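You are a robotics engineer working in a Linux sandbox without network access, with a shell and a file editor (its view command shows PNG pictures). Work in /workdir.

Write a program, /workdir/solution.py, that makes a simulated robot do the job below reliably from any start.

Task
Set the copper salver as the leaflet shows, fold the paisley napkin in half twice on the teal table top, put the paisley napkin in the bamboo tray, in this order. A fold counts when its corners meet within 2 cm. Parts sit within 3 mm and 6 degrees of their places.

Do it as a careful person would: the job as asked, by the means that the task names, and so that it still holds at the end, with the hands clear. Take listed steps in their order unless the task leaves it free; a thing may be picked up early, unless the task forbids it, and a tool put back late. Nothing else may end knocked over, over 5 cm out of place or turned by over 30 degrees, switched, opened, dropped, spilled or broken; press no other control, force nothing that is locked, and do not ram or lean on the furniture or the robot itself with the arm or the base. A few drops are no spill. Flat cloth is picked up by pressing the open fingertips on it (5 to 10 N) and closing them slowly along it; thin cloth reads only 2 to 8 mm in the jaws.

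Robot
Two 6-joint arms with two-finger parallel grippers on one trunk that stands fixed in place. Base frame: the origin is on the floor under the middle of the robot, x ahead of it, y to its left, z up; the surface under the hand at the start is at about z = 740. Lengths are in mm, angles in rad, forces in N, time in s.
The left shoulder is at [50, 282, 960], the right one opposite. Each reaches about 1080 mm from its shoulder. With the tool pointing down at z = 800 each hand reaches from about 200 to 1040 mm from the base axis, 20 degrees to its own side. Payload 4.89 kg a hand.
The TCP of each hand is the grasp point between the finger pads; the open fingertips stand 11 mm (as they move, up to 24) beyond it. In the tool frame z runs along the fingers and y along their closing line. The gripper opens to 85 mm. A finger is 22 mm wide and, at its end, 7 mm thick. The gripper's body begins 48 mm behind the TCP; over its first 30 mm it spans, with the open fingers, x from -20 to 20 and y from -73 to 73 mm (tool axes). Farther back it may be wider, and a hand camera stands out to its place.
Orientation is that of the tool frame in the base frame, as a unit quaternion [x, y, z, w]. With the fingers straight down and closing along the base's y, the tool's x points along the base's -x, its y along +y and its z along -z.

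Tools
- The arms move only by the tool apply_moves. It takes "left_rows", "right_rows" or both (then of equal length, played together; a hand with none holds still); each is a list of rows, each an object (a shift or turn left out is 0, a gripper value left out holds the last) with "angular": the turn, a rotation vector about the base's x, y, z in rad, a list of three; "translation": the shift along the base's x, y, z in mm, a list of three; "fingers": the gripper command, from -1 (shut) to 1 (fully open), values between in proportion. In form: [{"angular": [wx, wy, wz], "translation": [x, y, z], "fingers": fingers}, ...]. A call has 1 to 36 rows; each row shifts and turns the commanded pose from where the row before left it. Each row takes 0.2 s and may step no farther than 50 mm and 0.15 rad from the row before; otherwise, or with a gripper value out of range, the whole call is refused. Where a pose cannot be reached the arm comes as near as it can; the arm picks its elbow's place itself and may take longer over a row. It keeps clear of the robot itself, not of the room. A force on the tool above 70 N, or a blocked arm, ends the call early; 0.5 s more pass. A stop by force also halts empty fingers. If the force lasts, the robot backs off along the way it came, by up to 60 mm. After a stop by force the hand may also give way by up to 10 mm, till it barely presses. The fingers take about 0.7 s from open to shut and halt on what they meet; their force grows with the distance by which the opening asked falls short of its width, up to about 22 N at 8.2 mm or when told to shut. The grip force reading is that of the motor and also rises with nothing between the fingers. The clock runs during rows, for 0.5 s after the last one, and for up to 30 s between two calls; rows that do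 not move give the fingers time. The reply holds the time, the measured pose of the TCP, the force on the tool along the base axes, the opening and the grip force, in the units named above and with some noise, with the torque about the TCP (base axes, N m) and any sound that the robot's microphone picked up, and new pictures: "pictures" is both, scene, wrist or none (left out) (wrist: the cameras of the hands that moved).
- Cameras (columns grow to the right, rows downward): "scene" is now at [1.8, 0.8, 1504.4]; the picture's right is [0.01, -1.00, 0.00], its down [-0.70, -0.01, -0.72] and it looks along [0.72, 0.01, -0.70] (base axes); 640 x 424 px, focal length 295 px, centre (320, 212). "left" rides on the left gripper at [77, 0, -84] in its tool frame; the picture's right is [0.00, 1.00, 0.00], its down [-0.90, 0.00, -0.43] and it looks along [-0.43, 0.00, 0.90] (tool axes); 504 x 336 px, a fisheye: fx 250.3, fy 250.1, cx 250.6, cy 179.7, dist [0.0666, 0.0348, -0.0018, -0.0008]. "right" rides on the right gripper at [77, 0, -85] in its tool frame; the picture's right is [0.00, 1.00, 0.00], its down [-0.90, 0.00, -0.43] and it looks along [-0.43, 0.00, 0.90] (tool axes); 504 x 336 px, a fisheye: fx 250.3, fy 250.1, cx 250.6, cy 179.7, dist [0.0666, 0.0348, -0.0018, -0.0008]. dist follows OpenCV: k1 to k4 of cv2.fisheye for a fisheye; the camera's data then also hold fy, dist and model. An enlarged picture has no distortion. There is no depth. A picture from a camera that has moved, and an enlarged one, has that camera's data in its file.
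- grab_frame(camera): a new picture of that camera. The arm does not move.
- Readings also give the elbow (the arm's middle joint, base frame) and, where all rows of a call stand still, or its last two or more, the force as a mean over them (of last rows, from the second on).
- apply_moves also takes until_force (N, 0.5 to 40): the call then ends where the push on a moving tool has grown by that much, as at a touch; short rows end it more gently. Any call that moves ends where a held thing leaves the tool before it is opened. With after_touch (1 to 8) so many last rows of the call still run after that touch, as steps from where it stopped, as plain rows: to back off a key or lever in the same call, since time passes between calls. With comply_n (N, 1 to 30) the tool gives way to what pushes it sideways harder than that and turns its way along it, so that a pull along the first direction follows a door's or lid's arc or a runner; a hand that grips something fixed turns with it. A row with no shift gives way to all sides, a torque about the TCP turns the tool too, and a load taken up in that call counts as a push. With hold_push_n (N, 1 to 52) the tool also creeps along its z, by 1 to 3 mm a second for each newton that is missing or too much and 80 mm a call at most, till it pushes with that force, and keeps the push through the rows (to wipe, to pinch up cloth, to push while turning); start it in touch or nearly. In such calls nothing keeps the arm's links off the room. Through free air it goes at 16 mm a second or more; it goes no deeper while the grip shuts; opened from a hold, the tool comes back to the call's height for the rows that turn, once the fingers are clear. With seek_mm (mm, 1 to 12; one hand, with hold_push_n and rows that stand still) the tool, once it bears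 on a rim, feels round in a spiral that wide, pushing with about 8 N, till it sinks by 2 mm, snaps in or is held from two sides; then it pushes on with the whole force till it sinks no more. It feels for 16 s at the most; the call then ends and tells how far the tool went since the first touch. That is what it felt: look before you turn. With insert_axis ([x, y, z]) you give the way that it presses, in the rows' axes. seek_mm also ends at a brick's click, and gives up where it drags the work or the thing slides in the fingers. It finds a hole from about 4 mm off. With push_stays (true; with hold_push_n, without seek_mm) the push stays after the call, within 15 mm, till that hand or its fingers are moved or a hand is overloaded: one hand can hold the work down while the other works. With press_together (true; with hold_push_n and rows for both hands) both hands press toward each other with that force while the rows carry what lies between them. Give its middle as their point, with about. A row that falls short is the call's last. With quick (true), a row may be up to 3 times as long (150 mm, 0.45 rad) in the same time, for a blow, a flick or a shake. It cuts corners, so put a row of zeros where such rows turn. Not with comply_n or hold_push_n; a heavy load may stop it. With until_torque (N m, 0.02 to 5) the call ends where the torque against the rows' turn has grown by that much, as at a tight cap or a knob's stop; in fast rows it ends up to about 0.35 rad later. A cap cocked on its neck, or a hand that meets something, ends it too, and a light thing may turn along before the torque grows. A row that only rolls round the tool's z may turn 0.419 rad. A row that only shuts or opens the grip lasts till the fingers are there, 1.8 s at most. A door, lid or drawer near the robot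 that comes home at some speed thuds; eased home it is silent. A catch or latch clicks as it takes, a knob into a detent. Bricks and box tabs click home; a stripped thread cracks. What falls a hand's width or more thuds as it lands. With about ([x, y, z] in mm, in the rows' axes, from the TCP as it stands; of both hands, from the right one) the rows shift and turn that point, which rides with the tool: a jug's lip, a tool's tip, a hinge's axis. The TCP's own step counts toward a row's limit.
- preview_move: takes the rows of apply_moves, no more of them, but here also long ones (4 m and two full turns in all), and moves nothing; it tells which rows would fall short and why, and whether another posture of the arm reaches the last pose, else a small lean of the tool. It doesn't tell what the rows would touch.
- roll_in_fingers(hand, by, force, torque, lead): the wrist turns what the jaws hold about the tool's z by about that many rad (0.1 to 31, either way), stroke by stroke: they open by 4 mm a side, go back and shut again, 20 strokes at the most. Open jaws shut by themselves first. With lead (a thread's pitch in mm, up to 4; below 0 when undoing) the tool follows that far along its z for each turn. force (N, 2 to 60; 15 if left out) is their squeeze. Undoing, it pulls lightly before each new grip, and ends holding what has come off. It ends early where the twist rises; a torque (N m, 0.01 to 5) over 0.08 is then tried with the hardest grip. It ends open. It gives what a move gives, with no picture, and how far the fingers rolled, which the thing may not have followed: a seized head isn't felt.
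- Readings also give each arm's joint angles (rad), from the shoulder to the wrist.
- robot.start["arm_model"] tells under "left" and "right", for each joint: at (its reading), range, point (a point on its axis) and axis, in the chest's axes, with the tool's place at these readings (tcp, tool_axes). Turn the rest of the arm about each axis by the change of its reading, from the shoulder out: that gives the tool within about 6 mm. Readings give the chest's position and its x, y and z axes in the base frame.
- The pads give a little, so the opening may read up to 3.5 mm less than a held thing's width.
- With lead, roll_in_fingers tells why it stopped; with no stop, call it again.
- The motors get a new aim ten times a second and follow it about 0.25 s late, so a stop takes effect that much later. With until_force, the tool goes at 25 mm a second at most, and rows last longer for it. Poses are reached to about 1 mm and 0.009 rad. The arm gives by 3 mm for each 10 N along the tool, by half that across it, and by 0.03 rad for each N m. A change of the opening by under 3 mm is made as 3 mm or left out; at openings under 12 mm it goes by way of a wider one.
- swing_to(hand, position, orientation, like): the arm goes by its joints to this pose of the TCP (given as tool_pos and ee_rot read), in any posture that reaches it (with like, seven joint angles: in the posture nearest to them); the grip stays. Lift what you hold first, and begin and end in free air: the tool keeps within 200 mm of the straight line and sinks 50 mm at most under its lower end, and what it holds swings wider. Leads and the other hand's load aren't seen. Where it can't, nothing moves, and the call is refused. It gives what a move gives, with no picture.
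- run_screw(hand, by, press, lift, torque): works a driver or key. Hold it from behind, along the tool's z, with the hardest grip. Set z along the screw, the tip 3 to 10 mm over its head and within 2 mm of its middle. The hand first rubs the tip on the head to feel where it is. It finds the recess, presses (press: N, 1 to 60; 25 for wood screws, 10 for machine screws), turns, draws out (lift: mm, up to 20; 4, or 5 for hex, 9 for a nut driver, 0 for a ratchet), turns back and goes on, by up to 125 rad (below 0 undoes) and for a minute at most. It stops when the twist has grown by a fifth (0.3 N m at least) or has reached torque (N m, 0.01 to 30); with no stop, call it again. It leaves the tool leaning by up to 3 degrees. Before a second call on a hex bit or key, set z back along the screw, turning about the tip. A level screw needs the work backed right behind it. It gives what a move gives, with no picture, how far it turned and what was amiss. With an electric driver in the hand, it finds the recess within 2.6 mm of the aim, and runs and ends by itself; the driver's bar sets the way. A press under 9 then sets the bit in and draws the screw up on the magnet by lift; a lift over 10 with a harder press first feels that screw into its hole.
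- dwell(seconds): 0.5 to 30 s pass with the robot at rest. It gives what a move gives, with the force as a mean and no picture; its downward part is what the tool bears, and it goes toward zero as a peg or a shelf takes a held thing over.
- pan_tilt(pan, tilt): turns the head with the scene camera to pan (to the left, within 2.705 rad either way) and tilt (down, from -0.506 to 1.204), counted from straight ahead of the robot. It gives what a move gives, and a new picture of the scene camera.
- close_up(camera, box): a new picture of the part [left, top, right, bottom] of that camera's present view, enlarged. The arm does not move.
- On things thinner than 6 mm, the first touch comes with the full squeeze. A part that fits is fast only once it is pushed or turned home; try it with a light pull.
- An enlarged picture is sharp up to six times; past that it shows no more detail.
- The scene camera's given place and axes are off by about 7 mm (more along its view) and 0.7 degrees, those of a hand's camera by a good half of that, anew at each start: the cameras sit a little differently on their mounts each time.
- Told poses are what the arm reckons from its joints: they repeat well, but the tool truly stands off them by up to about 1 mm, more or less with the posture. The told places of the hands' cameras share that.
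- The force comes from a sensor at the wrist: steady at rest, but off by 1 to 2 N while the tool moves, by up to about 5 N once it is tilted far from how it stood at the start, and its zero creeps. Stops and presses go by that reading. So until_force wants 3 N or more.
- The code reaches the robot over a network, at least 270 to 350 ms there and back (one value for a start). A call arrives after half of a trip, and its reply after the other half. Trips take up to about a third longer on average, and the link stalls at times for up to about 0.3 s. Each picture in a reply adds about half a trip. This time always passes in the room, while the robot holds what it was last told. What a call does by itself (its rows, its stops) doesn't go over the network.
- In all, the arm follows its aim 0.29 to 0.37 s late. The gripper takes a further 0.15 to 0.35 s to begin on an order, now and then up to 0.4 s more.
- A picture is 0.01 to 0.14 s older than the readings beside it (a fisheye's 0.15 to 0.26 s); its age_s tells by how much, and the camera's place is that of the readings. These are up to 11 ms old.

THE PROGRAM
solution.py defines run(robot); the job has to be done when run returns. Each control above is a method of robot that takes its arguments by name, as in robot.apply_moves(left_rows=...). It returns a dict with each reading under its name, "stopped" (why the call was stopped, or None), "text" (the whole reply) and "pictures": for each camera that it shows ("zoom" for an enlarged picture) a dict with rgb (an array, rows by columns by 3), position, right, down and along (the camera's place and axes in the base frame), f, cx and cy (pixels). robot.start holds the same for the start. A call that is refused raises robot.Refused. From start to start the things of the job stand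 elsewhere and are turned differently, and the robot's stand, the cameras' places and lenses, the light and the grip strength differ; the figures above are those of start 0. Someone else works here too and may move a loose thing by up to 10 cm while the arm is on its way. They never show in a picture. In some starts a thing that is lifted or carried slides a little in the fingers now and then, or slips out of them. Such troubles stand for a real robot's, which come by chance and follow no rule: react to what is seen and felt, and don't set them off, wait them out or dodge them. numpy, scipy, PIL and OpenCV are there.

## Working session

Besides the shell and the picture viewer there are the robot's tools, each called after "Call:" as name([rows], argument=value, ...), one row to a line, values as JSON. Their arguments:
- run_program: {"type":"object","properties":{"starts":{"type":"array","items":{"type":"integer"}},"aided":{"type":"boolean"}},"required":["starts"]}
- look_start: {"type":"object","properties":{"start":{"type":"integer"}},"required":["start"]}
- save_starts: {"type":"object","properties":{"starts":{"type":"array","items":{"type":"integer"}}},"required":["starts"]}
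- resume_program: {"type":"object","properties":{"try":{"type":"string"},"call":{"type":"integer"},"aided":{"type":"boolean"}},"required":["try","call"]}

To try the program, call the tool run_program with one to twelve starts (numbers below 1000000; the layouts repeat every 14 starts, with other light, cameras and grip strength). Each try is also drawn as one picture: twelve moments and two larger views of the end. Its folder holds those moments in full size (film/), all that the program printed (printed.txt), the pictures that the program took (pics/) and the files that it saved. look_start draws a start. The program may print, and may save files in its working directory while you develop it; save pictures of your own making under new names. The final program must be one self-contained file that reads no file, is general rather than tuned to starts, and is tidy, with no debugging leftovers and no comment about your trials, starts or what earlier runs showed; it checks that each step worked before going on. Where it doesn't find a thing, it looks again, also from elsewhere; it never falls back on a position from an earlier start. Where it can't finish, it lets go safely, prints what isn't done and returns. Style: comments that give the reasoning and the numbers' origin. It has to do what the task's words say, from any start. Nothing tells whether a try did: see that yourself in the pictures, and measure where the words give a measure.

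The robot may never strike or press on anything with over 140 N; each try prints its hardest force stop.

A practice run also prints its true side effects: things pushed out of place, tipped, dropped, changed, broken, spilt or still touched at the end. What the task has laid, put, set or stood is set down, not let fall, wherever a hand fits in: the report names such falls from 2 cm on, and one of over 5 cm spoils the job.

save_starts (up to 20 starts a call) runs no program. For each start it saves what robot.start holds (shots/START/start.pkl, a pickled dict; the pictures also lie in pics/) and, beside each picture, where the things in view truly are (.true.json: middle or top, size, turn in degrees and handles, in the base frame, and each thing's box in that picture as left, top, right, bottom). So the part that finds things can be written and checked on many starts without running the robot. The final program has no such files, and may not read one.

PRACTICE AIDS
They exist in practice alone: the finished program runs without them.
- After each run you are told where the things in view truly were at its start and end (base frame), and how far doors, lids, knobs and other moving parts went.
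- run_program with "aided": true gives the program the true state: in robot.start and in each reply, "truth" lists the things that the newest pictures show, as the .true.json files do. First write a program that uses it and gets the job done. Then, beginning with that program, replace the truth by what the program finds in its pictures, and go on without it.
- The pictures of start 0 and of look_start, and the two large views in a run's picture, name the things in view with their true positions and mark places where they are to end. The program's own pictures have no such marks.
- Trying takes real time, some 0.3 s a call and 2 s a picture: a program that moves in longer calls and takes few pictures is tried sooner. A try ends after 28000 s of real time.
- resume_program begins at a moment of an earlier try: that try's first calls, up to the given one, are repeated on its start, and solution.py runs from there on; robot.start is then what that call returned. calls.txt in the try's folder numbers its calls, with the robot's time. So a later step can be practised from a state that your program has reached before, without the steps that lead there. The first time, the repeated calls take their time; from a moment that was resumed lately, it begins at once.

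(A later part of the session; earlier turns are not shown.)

Call:
run_program(starts=[106,107,108,109,110,111,113,114,115,116,117,119])

```text
start 106: the program ran to its end; ended at 626 s after 284 calls; force stops 0; side effects: none; picture: runs/052_start106/film.png
truly, at the start (base frame, mm): glass holder middle [850.0, 386.0, 760.0], turned 134.0 degrees; guest glass middle [683.0, 355.0, 780.0], turned -88.0 degrees; glass holder middle [695.0, 191.0, 760.0], turned 89.0 degrees; guest glass middle [713.0, 88.0, 780.0], turned -1.0 degrees; sugar pot middle [605.0, 250.0, 760.0], turned -120.0 degrees; sugar pot lid middle [637.0, 105.0, 755.0], turned -88.0 degrees; paisley napkin middle [840.0, -158.0, 740.0], its own corners [[664.0, 20.0, 741.0], [666.0, -324.0, 741.0], [1007.0, -328.0, 741.0], [1005.0, 15.0, 741.0]], 100% lying open; teal table top top [963.0, -150.0, 740.0], turned -90.0 degrees; guest basket top [871.0, -462.0, 745.0], turned -90.0 degrees; copper salver middle [878.0, 180.0, 746.0], turned -90.0 degrees
truly, at the end (base frame, mm): glass holder middle [847.0, 214.0, 764.0], turned -91.0 degrees; guest glass middle [847.0, 225.0, 794.0], turned -97.0 degrees; glass holder middle [846.0, 126.0, 764.0], turned -91.0 degrees; guest glass middle [846.0, 135.0, 794.0], turned 3.0 degrees; sugar pot middle [915.0, 179.0, 764.0], turned -125.0 degrees; sugar pot lid middle [915.0, 179.0, 792.0], turned -78.0 degrees; paisley napkin middle [869.0, -462.0, 749.0], its own corners [[957.0, -541.0, 748.0], [945.0, -539.0, 747.0], [954.0, -542.0, 746.0], [956.0, -535.0, 749.0]], 27% lying open; teal table top top [963.0, -150.0, 740.0], turned -90.0 degrees; guest basket top [871.0, -462.0, 745.0], turned -90.0 degrees
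Done: the salver is set and the napkin lies folded twice in the tray.

start 107: the program ran to its end; ended at 628 s after 288 calls; force stops 0; side effects: none; picture: runs/052_start107/film.png
truly, at the start (base frame, mm): glass holder middle [867.0, 338.0, 760.0], turned 56.0 degrees; guest glass middle [669.0, 267.0, 780.0], turned -84.0 degrees; glass holder middle [750.0, 181.0, 760.0], turned 92.0 degrees; guest glass middle [653.0, 358.0, 780.0], turned 156.0 degrees; sugar pot middle [649.0, 180.0, 760.0], turned -82.0 degrees; sugar pot lid middle [650.0, 65.0, 755.0], turned 54.0 degrees; paisley napkin middle [851.0, -175.0, 740.0], its own corners [[683.0, 11.0, 741.0], [670.0, -333.0, 741.0], [1011.0, -353.0, 741.0], [1024.0, -9.0, 741.0]], 100% lying open; teal table top top [963.0, -150.0, 740.0], turned -90.0 degrees; guest basket top [839.0, -517.0, 745.0], turned -94.0 degrees; copper salver middle [878.0, 180.0, 746.0], turned -90.0 degrees
truly, at the end (base frame, mm): glass holder middle [847.0, 216.0, 764.0], turned -90.0 degrees; guest glass middle [848.0, 136.0, 794.0], turned -92.0 degrees; glass holder middle [847.0, 125.0, 764.0], turned -90.0 degrees; guest glass middle [848.0, 226.0, 794.0], turned 146.0 degrees; sugar pot middle [915.0, 181.0, 764.0], turned -83.0 degrees; sugar pot lid middle [916.0, 181.0, 792.0], turned 70.0 degrees; paisley napkin middle [843.0, -514.0, 749.0], its own corners [[927.0, -597.0, 748.0], [923.0, -593.0, 747.0], [924.0, -596.0, 746.0], [920.0, -589.0, 749.0]], 27% lying open; teal table top top [963.0, -150.0, 740.0], turned -90.0 degrees; guest basket top [839.0, -517.0, 745.0], turned -94.0 degrees; bamboo tray middle [839.0, -517.0, 754.0], turned -94.0 degrees
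Done: the salver is set and the napkin lies folded twice in the tray.

start 108: the program ran to its end; ended at 757 s after 348 calls; force stops 0; side effects: none; picture: runs/052_start108/film.png
truly, at the start (base frame, mm): glass holder middle [786.0, 558.0, 760.0], turned -169.0 degrees; guest glass middle [700.0, 456.0, 780.0], turned 104.0 degrees; glass holder middle [771.0, 351.0, 760.0], turned 91.0 degrees; guest glass middle [687.0, 372.0, 780.0], turned -85.0 degrees; sugar pot middle [767.0, 257.0, 760.0], turned 94.0 degrees; sugar pot lid middle [681.0, 287.0, 755.0], turned -115.0 degrees; paisley napkin middle [880.0, 20.0, 740.0], its own corners [[705.0, 199.0, 741.0], [705.0, -144.0, 741.0], [1046.0, -151.0, 741.0], [1046.0, 192.0, 741.0]], 100% lying open; teal table top top [1013.0, 50.0, 740.0], turned -90.0 degrees; guest basket top [913.0, -329.0, 745.0], turned -79.0 degrees
truly, at the end (base frame, mm): glass holder middle [897.0, 415.0, 764.0], turned -91.0 degrees; guest glass middle [898.0, 425.0, 794.0], turned 99.0 degrees; glass holder middle [898.0, 324.0, 764.0], turned -87.0 degrees; guest glass middle [898.0, 335.0, 794.0], turned -88.0 degrees; sugar pot middle [964.0, 379.0, 764.0], turned 97.0 degrees; sugar pot lid middle [964.0, 379.0, 792.0], turned -105.0 degrees; paisley napkin middle [904.0, -331.0, 749.0], its own corners [[1003.0, -392.0, 750.0], [1003.0, -389.0, 749.0], [1006.0, -391.0, 746.0], [999.0, -377.0, 752.0]], 27% lying open; teal table top top [1013.0, 50.0, 740.0], turned -90.0 degrees; guest basket top [913.0, -329.0, 745.0], turned -79.0 degrees
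Again: the sugar pot is no longer where it was seen
Again: the glass holder is no longer where it was seen
Done: the salver is set and the napkin lies folded twice in the tray.

start 109: the program ran to its end; ended at 620 s after 284 calls; force stops 0; side effects: none; picture: runs/052_start109/film.png
truly, at the start (base frame, mm): glass holder middle [687.0, 423.0, 760.0], turned 91.0 degrees; guest glass middle [826.0, 379.0, 780.0], turned 127.0 degrees; glass holder middle [670.0, 179.0, 760.0], turned 77.0 degrees; guest glass middle [721.0, 315.0, 780.0], turned -89.0 degrees; sugar pot middle [735.0, 83.0, 760.0], turned -92.0 degrees; sugar pot lid middle [648.0, 69.0, 755.0], turned -90.0 degrees; paisley napkin middle [819.0, -131.0, 740.0], its own corners [[630.0, 33.0, 741.0], [658.0, -309.0, 741.0], [999.0, -288.0, 741.0], [971.0, 54.0, 741.0]], 100% lying open; teal table top top [963.0, -150.0, 740.0], turned -90.0 degrees; guest basket top [791.0, -551.0, 745.0], turned -100.0 degrees; bamboo tray middle [791.0, -551.0, 754.0], turned -100.0 degrees; copper salver middle [878.0, 180.0, 746.0], turned -90.0 degrees
truly, at the end (base frame, mm): glass holder middle [847.0, 217.0, 764.0], turned -91.0 degrees; guest glass middle [847.0, 225.0, 794.0], turned 117.0 degrees; glass holder middle [846.0, 126.0, 764.0], turned -91.0 degrees; guest glass middle [847.0, 136.0, 794.0], turned -104.0 degrees; sugar pot middle [914.0, 179.0, 764.0], turned -82.0 degrees; sugar pot lid middle [914.0, 180.0, 792.0], turned -76.0 degrees; paisley napkin middle [791.0, -549.0, 749.0], its own corners [[862.0, -644.0, 748.0], [857.0, -640.0, 747.0], [863.0, -642.0, 746.0], [861.0, -630.0, 749.0]], 28% lying open; teal table top top [963.0, -150.0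, 740.0], turned -90.0 degrees; guest basket top [791.0, -551.0, 745.0], turned -100.0 degrees; bamboo tray middle [791.0, -551.0, 754.0], turned -100.0 degrees
Done: the salver is set and the napkin lies folded twice in the tray.

start 110: the program ran to its end; ended at 633 s after 284 calls; force stops 0; side effects: none; picture: runs/052_start110/film.png
truly, at the start (base frame, mm): glass holder middle [813.0, 332.0, 760.0], turned 154.0 degrees; guest glass middle [792.0, 436.0, 780.0], turned 169.0 degrees; glass holder middle [735.0, 219.0, 760.0], turned 89.0 degrees; guest glass middle [645.0, 157.0, 780.0], turned -143.0 degrees; sugar pot middle [738.0, 95.0, 760.0], turned 10.0 degrees; sugar pot lid middle [688.0, 311.0, 755.0], turned 112.0 degrees; paisley napkin middle [854.0, -165.0, 740.0], its own corners [[674.0, 9.0, 741.0], [683.0, -334.0, 741.0], [1025.0, -332.0, 741.0], [1016.0, 11.0, 741.0]], 100% lying open; teal table top top [963.0, -150.0, 740.0], turned -90.0 degrees; guest basket top [831.0, -522.0, 745.0], turned -110.0 degrees; copper salver middle [878.0, 180.0, 746.0], turned -90.0 degrees
truly, at the end (base frame, mm): glass holder middle [847.0, 215.0, 764.0], turned -92.0 degrees; guest glass middle [848.0, 225.0, 794.0], turned 154.0 degrees; glass holder middle [846.0, 125.0, 764.0], turned -91.0 degrees; guest glass middle [846.0, 134.0, 794.0], turned -144.0 degrees; sugar pot middle [915.0, 179.0, 764.0], turned 20.0 degrees; sugar pot lid middle [916.0, 179.0, 792.0], turned 102.0 degrees; paisley napkin middle [828.0, -522.0, 749.0], its own corners [[884.0, -628.0, 748.0], [875.0, -624.0, 747.0], [882.0, -626.0, 746.0], [882.0, -616.0, 749.0]], 27% lying open; teal table top top [963.0, -150.0, 740.0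], turned -90.0 degrees; guest basket top [831.0, -522.0, 745.0], turned -110.0 degrees; bamboo tray middle [831.0, -522.0, 754.0], turned -110.0 degrees
Done: the salver is set and the napkin lies folded twice in the tray.

start 111: the program ran to its end; ended at 672 s after 312 calls; force stops 0; side effects: none; picture: runs/052_start111/film.png
truly, at the start (base frame, mm): glass holder middle [893.0, 524.0, 760.0], turned 155.0 degrees; guest glass middle [688.0, 351.0, 780.0], turned -88.0 degrees; glass holder middle [792.0, 409.0, 760.0], turned 171.0 degrees; guest glass middle [730.0, 264.0, 780.0], turned 105.0 degrees; sugar pot middle [788.0, 170.0, 760.0], turned -106.0 degrees; sugar pot lid middle [697.0, 166.0, 755.0], turned -118.0 degrees; paisley napkin middle [889.0, -87.0, 740.0], its own corners [[711.0, 89.0, 741.0], [717.0, -254.0, 741.0], [1058.0, -255.0, 741.0], [1052.0, 88.0, 741.0]], 100% lying open; teal table top top [1013.0, -50.0, 740.0], turned -90.0 degrees; guest basket top [930.0, -466.0, 745.0], turned -95.0 degrees
truly, at the end (base frame, mm): glass holder middle [897.0, 314.0, 764.0], turned -91.0 degrees; guest glass middle [898.0, 324.0, 794.0], turned -93.0 degrees; glass holder middle [897.0, 225.0, 764.0], turned -89.0 degrees; guest glass middle [896.0, 234.0, 794.0], turned 106.0 degrees; sugar pot middle [965.0, 280.0, 764.0], turned -94.0 degrees; sugar pot lid middle [966.0, 280.0, 792.0], turned -136.0 degrees; paisley napkin middle [921.0, -464.0, 749.0], its own corners [[995.0, -558.0, 748.0], [991.0, -552.0, 747.0], [994.0, -555.0, 746.0], [993.0, -545.0, 749.0]], 27% lying open; teal table top top [1013.0, -50.0, 740.0], turned -90.0 degrees; guest basket top [930.0, -466.0, 745.0], turned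 -95.0 degrees
Again: the lid slipped out of the fingers
Done: the salver is set and the napkin lies folded twice in the tray.

start 113: the program ran to its end; ended at 775 s after 361 calls; force stops 0; side effects: none; picture: runs/052_start113/film.png
truly, at the start (base frame, mm): glass holder middle [898.0, 386.0, 760.0], turned 142.0 degrees; guest glass middle [674.0, 375.0, 780.0], turned -159.0 degrees; glass holder middle [738.0, 134.0, 760.0], turned 89.0 degrees; guest glass middle [645.0, 181.0, 780.0], turned 70.0 degrees; sugar pot middle [747.0, 46.0, 760.0], turned -88.0 degrees; sugar pot lid middle [646.0, 69.0, 755.0], turned -104.0 degrees; paisley napkin middle [814.0, -178.0, 740.0], its own corners [[626.0, -13.0, 741.0], [652.0, -355.0, 741.0], [993.0, -336.0, 741.0], [966.0, 5.0, 741.0]], 100% lying open; teal table top top [963.0, -150.0, 740.0], turned -90.0 degrees; guest basket top [765.0, -528.0, 745.0], turned -79.0 degrees; copper salver middle [878.0, 180.0, 746.0], turned -90.0 degrees; bamboo tray middle [765.0, -528.0, 754.0], turned -79.0 degrees
truly, at the end (base frame, mm): glass holder middle [848.0, 215.0, 764.0], turned -90.0 degrees; guest glass middle [848.0, 225.0, 794.0], turned -177.0 degrees; glass holder middle [846.0, 124.0, 764.0], turned -90.0 degrees; guest glass middle [847.0, 134.0, 794.0], turned 72.0 degrees; sugar pot middle [915.0, 179.0, 764.0], turned -73.0 degrees; sugar pot lid middle [917.0, 179.0, 792.0], turned -95.0 degrees; paisley napkin middle [766.0, -528.0, 749.0], its own corners [[858.0, -604.0, 748.0], [848.0, -603.0, 747.0], [854.0, -604.0, 746.0], [854.0, -593.0, 749.0]], 27% lying open; teal table top top [963.0, -150.0, 740.0], turned -90.0 degrees; guest basket top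 [765.0, -528.0, 745.0], turned -79.0 degrees; bamboo tray middle [765.0, -528.0, 754.0], turned -79.0 degrees
Again: the glass slipped out of the fingers
Done: the salver is set and the napkin lies folded twice in the tray.

start 114: the program ran to its end; ended at 613 s after 286 calls; force stops 0; side effects: none; picture: runs/052_start114/film.png
truly, at the start (base frame, mm): glass holder middle [760.0, 402.0, 760.0], turned 39.0 degrees; guest glass middle [638.0, 257.0, 780.0], turned 109.0 degrees; glass holder middle [730.0, 264.0, 760.0], turned 115.0 degrees; guest glass middle [718.0, 495.0, 780.0], turned 66.0 degrees; sugar pot middle [729.0, 101.0, 760.0], turned -82.0 degrees; sugar pot lid middle [637.0, 122.0, 755.0], turned -25.0 degrees; paisley napkin middle [826.0, -108.0, 740.0], its own corners [[644.0, 64.0, 741.0], [658.0, -280.0, 741.0], [999.0, -272.0, 741.0], [985.0, 71.0, 741.0]], 100% lying open; teal table top top [963.0, -100.0, 740.0], turned -90.0 degrees; guest basket top [911.0, -446.0, 745.0], turned -105.0 degrees; copper salver middle [878.0, 230.0, 746.0], turned -90.0 degrees; bamboo tray middle [911.0, -446.0, 754.0], turned -105.0 degrees
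truly, at the end (base frame, mm): glass holder middle [847.0, 265.0, 764.0], turned -91.0 degrees; guest glass middle [848.0, 185.0, 794.0], turned 104.0 degrees; glass holder middle [847.0, 175.0, 764.0], turned -91.0 degrees; guest glass middle [849.0, 275.0, 794.0], turned 46.0 degrees; sugar pot middle [915.0, 229.0, 764.0], turned -73.0 degrees; sugar pot lid middle [916.0, 229.0, 792.0], turned -15.0 degrees; paisley napkin middle [913.0, -445.0, 749.0], its own corners [[973.0, -547.0, 748.0], [967.0, -542.0, 747.0], [974.0, -544.0, 746.0], [970.0, -538.0, 749.0]], 27% lying open; teal table top top [963.0, -100.0, 740.0], turned -90.0 degrees; guest basket top [911.0, -446.0, 745.0], turned -105.0 degrees
Done: the salver is set and the napkin lies folded twice in the tray.

start 115: the program ran to its end; ended at 656 s after 296 calls; force stops 0; side effects: none; picture: runs/052_start115/film.png
truly, at the start (base frame, mm): glass holder middle [829.0, 556.0, 760.0], turned -104.0 degrees; guest glass middle [721.0, 548.0, 780.0], turned -74.0 degrees; glass holder middle [794.0, 395.0, 760.0], turned 116.0 degrees; guest glass middle [685.0, 387.0, 780.0], turned -90.0 degrees; sugar pot middle [790.0, 289.0, 760.0], turned -95.0 degrees; sugar pot lid middle [687.0, 315.0, 755.0], turned -89.0 degrees; paisley napkin middle [902.0, 22.0, 740.0], its own corners [[716.0, 190.0, 741.0], [738.0, -153.0, 741.0], [1079.0, -139.0, 741.0], [1057.0, 204.0, 741.0]], 100% lying open; teal table top top [1013.0, 50.0, 740.0], turned -90.0 degrees; guest basket top [794.0, -310.0, 745.0], turned -93.0 degrees; bamboo tray middle [794.0, -310.0, 754.0], turned -93.0 degrees; copper salver middle [928.0, 380.0, 746.0], turned -90.0 degrees
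truly, at the end (base frame, mm): glass holder middle [898.0, 415.0, 764.0], turned -89.0 degrees; guest glass middle [898.0, 425.0, 794.0], turned -83.0 degrees; glass holder middle [897.0, 324.0, 764.0], turned -89.0 degrees; guest glass middle [898.0, 334.0, 794.0], turned -95.0 degrees; sugar pot middle [964.0, 380.0, 764.0], turned -89.0 degrees; sugar pot lid middle [965.0, 380.0, 792.0], turned -84.0 degrees; paisley napkin middle [794.0, -312.0, 749.0], its own corners [[877.0, -394.0, 748.0], [877.0, -392.0, 747.0], [880.0, -393.0, 746.0], [872.0, -380.0, 749.0]], 27% lying open; teal table top top [1013.0, 50.0, 740.0], turned -90.0 degrees; guest basket top [794.0, -310.0, 745.0], turned -93.0 degrees
Done: the salver is set and the napkin lies folded twice in the tray.

start 116: the program ran to its end; ended at 637 s after 290 calls; force stops 0; side effects: none; picture: runs/052_start116/film.png
truly, at the start (base frame, mm): glass holder middle [809.0, 417.0, 760.0], turned -174.0 degrees; guest glass middle [634.0, 338.0, 780.0], turned -35.0 degrees; glass holder middle [749.0, 235.0, 760.0], turned 101.0 degrees; guest glass middle [668.0, 218.0, 780.0], turned -112.0 degrees; sugar pot middle [744.0, 107.0, 760.0], turned 123.0 degrees; sugar pot lid middle [642.0, 70.0, 755.0], turned -75.0 degrees; paisley napkin middle [855.0, -157.0, 740.0], its own corners [[676.0, 18.0, 741.0], [684.0, -325.0, 741.0], [1025.0, -325.0, 741.0], [1018.0, 19.0, 741.0]], 100% lying open; teal table top top [963.0, -150.0, 740.0], turned -90.0 degrees; guest basket top [893.0, -513.0, 745.0], turned -103.0 degrees; copper salver middle [878.0, 180.0, 746.0], turned -90.0 degrees; bamboo tray middle [893.0, -513.0, 754.0], turned -103.0 degrees
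truly, at the end (base frame, mm): glass holder middle [846.0, 215.0, 764.0], turned -90.0 degrees; guest glass middle [847.0, 225.0, 794.0], turned -44.0 degrees; glass holder middle [847.0, 124.0, 764.0], turned -89.0 degrees; guest glass middle [847.0, 134.0, 794.0], turned -117.0 degrees; sugar pot middle [915.0, 180.0, 764.0], turned 127.0 degrees; sugar pot lid middle [914.0, 180.0, 792.0], turned -60.0 degrees; paisley napkin middle [894.0, -514.0, 749.0], its own corners [[964.0, -613.0, 748.0], [954.0, -607.0, 747.0], [957.0, -610.0, 746.0], [959.0, -602.0, 749.0]], 27% lying open; teal table top top [963.0, -150.0, 740.0], turned -90.0 degrees; guest basket top [893.0, -513.0, 745.0], turned -103.0 degrees
Done: the salver is set and the napkin lies folded twice in the tray.

start 117: the program ran to its end; ended at 692 s after 315 calls; force stops 0; side effects: none; picture: runs/052_start117/film.png
truly, at the start (base frame, mm): glass holder middle [881.0, 468.0, 760.0], turned 50.0 degrees; guest glass middle [641.0, 350.0, 780.0], turned -92.0 degrees; glass holder middle [733.0, 305.0, 760.0], turned 88.0 degrees; guest glass middle [659.0, 516.0, 780.0], turned 135.0 degrees; sugar pot middle [742.0, 187.0, 760.0], turned -117.0 degrees; sugar pot lid middle [635.0, 200.0, 755.0], turned -88.0 degrees; paisley napkin middle [858.0, -87.0, 740.0], its own corners [[676.0, 85.0, 741.0], [690.0, -259.0, 741.0], [1031.0, -251.0, 741.0], [1017.0, 92.0, 741.0]], 100% lying open; teal table top top [963.0, -50.0, 740.0], turned -90.0 degrees; guest basket top [783.0, -419.0, 745.0], turned -91.0 degrees; bamboo tray middle [783.0, -419.0, 754.0], turned -91.0 degrees; copper salver middle [878.0, 280.0, 746.0], turned -90.0 degrees
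truly, at the end (base frame, mm): glass holder middle [847.0, 315.0, 764.0], turned -91.0 degrees; guest glass middle [848.0, 236.0, 794.0], turned -103.0 degrees; glass holder middle [847.0, 226.0, 764.0], turned -90.0 degrees; guest glass middle [848.0, 325.0, 794.0], turned 115.0 degrees; sugar pot middle [915.0, 280.0, 764.0], turned -113.0 degrees; sugar pot lid middle [914.0, 280.0, 792.0], turned -77.0 degrees; paisley napkin middle [780.0, -416.0, 749.0], its own corners [[865.0, -497.0, 748.0], [862.0, -496.0, 747.0], [867.0, -495.0, 746.0], [862.0, -485.0, 749.0]], 27% lying open; teal table top top [963.0, -50.0, 740.0], turned -90.0 degrees; guest basket top [783.0, -419.0, 745.0], turned -91.0 degrees; bamboo tray middle [783.0, -419.0, 754.0], turned -91.0 degrees
Again: the lid is no longer where it was seen
Stopped, as the napkin's corners lie 30 mm apart. Not done: put it in the tray.

start 119: the program ran to its end; ended at 620 s after 286 calls; force stops 0; side effects: none; picture: runs/052_start119/film.png
truly, at the start (base frame, mm): glass holder middle [840.0, 344.0, 760.0], turned 57.0 degrees; guest glass middle [735.0, 287.0, 780.0], turned 101.0 degrees; glass holder middle [782.0, 180.0, 760.0], turned 93.0 degrees; guest glass middle [703.0, 195.0, 780.0], turned 4.0 degrees; sugar pot middle [795.0, 90.0, 760.0], turned -89.0 degrees; sugar pot lid middle [706.0, 84.0, 755.0], turned 101.0 degrees; paisley napkin middle [853.0, -172.0, 740.0], its own corners [[674.0, 3.0, 741.0], [682.0, -341.0, 741.0], [1023.0, -339.0, 741.0], [1015.0, 4.0, 741.0]], 100% lying open; teal table top top [1013.0, -150.0, 740.0], turned -90.0 degrees; guest basket top [883.0, -508.0, 745.0], turned -93.0 degrees; copper salver middle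 [928.0, 180.0, 746.0], turned -90.0 degrees
truly, at the end (base frame, mm): glass holder middle [897.0, 216.0, 764.0], turned -90.0 degrees; guest glass middle [897.0, 226.0, 794.0], turned 96.0 degrees; glass holder middle [896.0, 126.0, 764.0], turned -90.0 degrees; guest glass middle [896.0, 135.0, 794.0], turned 0.0 degrees; sugar pot middle [963.0, 180.0, 764.0], turned -80.0 degrees; sugar pot lid middle [963.0, 180.0, 792.0], turned 111.0 degrees; paisley napkin middle [883.0, -505.0, 749.0], its own corners [[966.0, -592.0, 748.0], [956.0, -590.0, 747.0], [964.0, -590.0, 746.0], [962.0, -579.0, 749.0]], 26% lying open; teal table top top [1013.0, -150.0, 740.0], turned -90.0 degrees; guest basket top [883.0, -508.0, 745.0], turned -93.0 degrees
Done: the salver is set and the napkin lies folded twice in the tray.
```

```bash
cd /workdir; ls; ls dev; wc -l src/*; grep -h check runs/052_*/dbg.txt | cut -c1-220 | head -80
```

```text
dev
m0.png
m1.png
m2.png
pics
runs
shots
solution.py
src
start0
bed.py
bedcfg.py
best0.npy
best1.npy
best10.npy
best11.npy
best12.npy
best13.npy
best2.npy
best3.npy
best4.npy
best5.npy
best6.npy
best7.npy
best8.npy
best9.npy
cl.py
clh.py
dbg.py
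ds.py
e1.py
e2.py
e3.py
e4.py
e5.py
e6.py
err0.npy
err1.npy
err10.npy
err11.npy
err12.npy
err13.npy
err2.npy
err3.npy
err4.npy
err5.npy
err6.npy
err7.npy
err8.npy
err9.npy
f1.py
f2.py
full.py
fz.sh
g1.py
g2.py
g3.py
g4.py
g5.py
g6.py
g7.py
geo.py
h1.py
h2.py
h3.py
h3b.py
h4.py
lay.py
lib0.py
mk.sh
mont.py
multi.py
p1.py
pm.py
rp.py
show.py
src_032
src_042
src_052
sum.py
t1.py
traycases.pkl
v.py
var.py
x1.py
x2.py
x3.py
x4.py
x4run.py
x5.py
x5run.py
x6.py
x7.py
x8.py
xh.py
   93 src/a_head.py
  266 src/b_view.py
  241 src/c_find.py
  199 src/d_rig.py
  476 src/e_tea.py
  410 src/f_cloth.py
   71 src/z_run.py
 1756 total
28 fit_standing recheck sugar pot 0.54 [604.1 250.9 780. ] tilt 0. cpu 0.1
30 fit_standing recheck sugar pot 0.61 [604.2 251.  780. ] tilt 0. cpu 0.1
33 fit_standing recheck sugar pot 0.56 [604.3 251.  780. ] tilt 0. cpu 0.1
56 fit_standing recheck lid 0.82 [636.9 106.2 750. ] tilt 0. cpu 0.1
58 fit_standing recheck lid 0.68 [636.9 106.1 750. ] tilt 0. cpu 0.1
61 fit_standing recheck lid 0.57 [636.8 106.4 750. ] tilt 0. cpu 0.1
84 fit_standing recheck glass holder 0.62 [694.1 182.5 780. ] tilt 0. cpu 0.1
86 fit_standing recheck glass holder 0.79 [693.5 182.6 780. ] tilt 0. cpu 0.1
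88 fit_standing recheck glass holder 0.7 [693.7 182.2 780. ] tilt 0. cpu 0.2
91 fit_standing recheck glass holder 0.64 [693.8 182.3 780. ] tilt 0. cpu 0.1
114 fit_standing recheck glass holder 0.58 [856.6 380.3 780. ] tilt 0. cpu 0.2
116 fit_standing recheck glass holder 0.62 [856.8 379.9 780. ] tilt 0. cpu 0.1
118 fit_standing recheck glass holder 0.77 [856.8 379.9 780. ] tilt 0. cpu 0.1
121 fit_standing recheck glass holder 0.74 [856.5 380.  780. ] tilt 0. cpu 0.1
144 fit_standing recheck glass 0.62 [712.3  89.5 820. ] tilt 0. cpu 0.1
146 fit_standing recheck glass 0.6 [712.5  89.4 820. ] tilt 0. cpu 0.1
149 fit_standing recheck glass 0.59 [712.3  89.4 820. ] tilt 0. cpu 0.1
172 fit_standing recheck glass 0.63 [682.6 356.2 820. ] tilt 0. cpu 0.1
174 fit_standing recheck glass 0.63 [682.5 356.4 820. ] tilt 0. cpu 0.1
177 fit_standing recheck glass 0.63 [682.5 356.2 820. ] tilt 0. cpu 0.1
   check 3 [-4,-2] [-2,-3]
   check 2 [-11,6] [-11,5]
   check 3 [2,0] [-5,1]
   check 1 [-1,9] [-1,9]
28 fit_standing recheck sugar pot 0.51 [649.4 180.3 780. ] tilt 0. cpu 0.1
30 fit_standing recheck sugar pot 0.43 [650.2 181.  780. ] tilt 0. cpu 0.1
33 fit_standing recheck sugar pot 0.4 [650.1 180.7 780. ] tilt 0. cpu 0.2
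56 fit_standing recheck lid 0.74 [650.8  65.3 750. ] tilt 0. cpu 0.1
58 fit_standing recheck lid 0.58 [650.9  65.  750. ] tilt 0. cpu 0.1
61 fit_standing recheck lid 0.5 [650.7  65.1 750. ] tilt 0. cpu 0.1
84 fit_standing recheck glass holder 0.57 [751.5 170.9 780. ] tilt 0. cpu 0.1
86 fit_standing recheck glass holder 0.77 [751.7 170.1 780. ] tilt 0. cpu 0.1
88 fit_standing recheck glass holder 0.7 [751.2 169.8 780. ] tilt 0. cpu 0.2
91 fit_standing recheck glass holder 0.57 [751.6 170.  780. ] tilt 0. cpu 0.1
114 fit_standing recheck glass holder 0.57 [862.6 330.  780. ] tilt 0. cpu 0.1
116 fit_standing recheck glass holder 0.58 [862.2 330.1 780. ] tilt 0. cpu 0.1
118 fit_standing recheck glass holder 0.63 [862.3 330.3 780. ] tilt 0. cpu 0.1
121 fit_standing recheck glass holder 0.42 [862.3 330.3 780. ] tilt 0. cpu 0.1
144 fit_standing recheck glass 0.55 [670.1 266.9 820. ] tilt 0. cpu 0.2
146 fit_standing recheck glass 0.53 [669.8 266.9 820. ] tilt 0. cpu 0.1
149 fit_standing recheck glass 0.4 [671.4 266.5 820. ] tilt 0. cpu 0.2
172 fit_standing recheck glass 0.54 [653.8 357.3 820. ] tilt 0. cpu 0.1
174 fit_standing recheck glass 0.51 [654.1 357.5 820. ] tilt 0. cpu 0.1
177 fit_standing recheck glass 0.4 [655.2 358.3 820. ] tilt 0. cpu 0.2
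   check 3 [6,2] [-1,-2]
   check 2 [-4,5] [-4,5]
   check 3 [-1,-1] [-8,-7]
   check 1 [-6,11] [-6,11]
28 fit_standing recheck sugar pot 0.56 [766.1 258.4 780. ] tilt 0. cpu 0.1
30 fit_standing recheck sugar pot 0.55 [766.1 258.3 780. ] tilt 0. cpu 0.1
33 fit_standing recheck sugar pot 0.5 [766.3 258.4 780. ] tilt 0. cpu 0.1
51 fit_standing recheck sugar pot 0.55 [766.02 258.08 780.  ] tilt 0. cpu 0.1
53 fit_standing recheck sugar pot 0.56 [766.02 258.18 780.  ] tilt 0. cpu 0.1
56 fit_standing recheck sugar pot 0.54 [766.12 258.18 780.  ] tilt 0. cpu 0.2
79 fit_standing recheck lid 0.8 [679.9 288.7 750. ] tilt 0. cpu 0.1
81 fit_standing recheck lid 0.73 [679.9 288.6 750. ] tilt 0. cpu 0.1
84 fit_standing recheck lid 0.53 [680.  288.4 750. ] tilt 0. cpu 0.1
107 fit_standing recheck glass holder 0.62 [770.4 341.8 780. ] tilt 0. cpu 0.1
109 fit_standing recheck glass holder 0.74 [770.5 341.4 780. ] tilt 0. cpu 0.1
111 fit_standing recheck glass holder 0.79 [770.2 341.5 780. ] tilt 0. cpu 0.1
114 fit_standing recheck glass holder 0.74 [770.5 341.3 780. ] tilt 0. cpu 0.1
137 fit_standing recheck glass holder 0.6 [795.4 560.9 780. ] tilt 0. cpu 0.1
139 fit_standing recheck glass holder 0.66 [795.  561.1 780. ] tilt 0. cpu 0.1
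141 fit_standing recheck glass holder 0.03 [803.  557.5 780. ] tilt 0. cpu 0.1
165 fit_standing recheck glass holder 0.56 [729.5  607.22 780.2 ] tilt 0. cpu 0.1
167 fit_standing recheck glass holder 0.71 [729.4  607.52 780.2 ] tilt 0. cpu 0.1
169 fit_standing recheck glass holder 0.75 [729.6  607.52 780.2 ] tilt 0. cpu 0.1
172 fit_standing recheck glass holder 0.77 [729.4  607.22 780.2 ] tilt 0. cpu 0.1
202 fit_standing recheck glass 0.63 [686.1 373.3 820. ] tilt 0. cpu 0.1
204 fit_standing recheck glass 0.62 [686.1 373.4 820. ] tilt 0. cpu 0.1
207 fit_standing recheck glass 0.47 [686.3 373.3 820. ] tilt 0. cpu 0.2
230 fit_standing recheck glass 0.64 [699.5 457.2 820. ] tilt 0. cpu 0.1
232 fit_standing recheck glass 0.61 [699.7 457.2 820. ] tilt 0. cpu 0.1
235 fit_standing recheck glass 0.58 [699.6 457.1 820. ] tilt 0. cpu 0.2
   check 3 [2,-1] [0,-3]
   check 2 [-5,6] [-5,5]
   check 3 [-12,0] [-14,-4]
   check 1 [-8,16] [-8,16]
28 fit_standing recheck sugar pot 0.58 [734.7  82.3 780. ] tilt 0. cpu 0.1
30 fit_standing recheck sugar pot 0.61 [734.8  82.1 780. ] tilt 0. cpu 0.1
```

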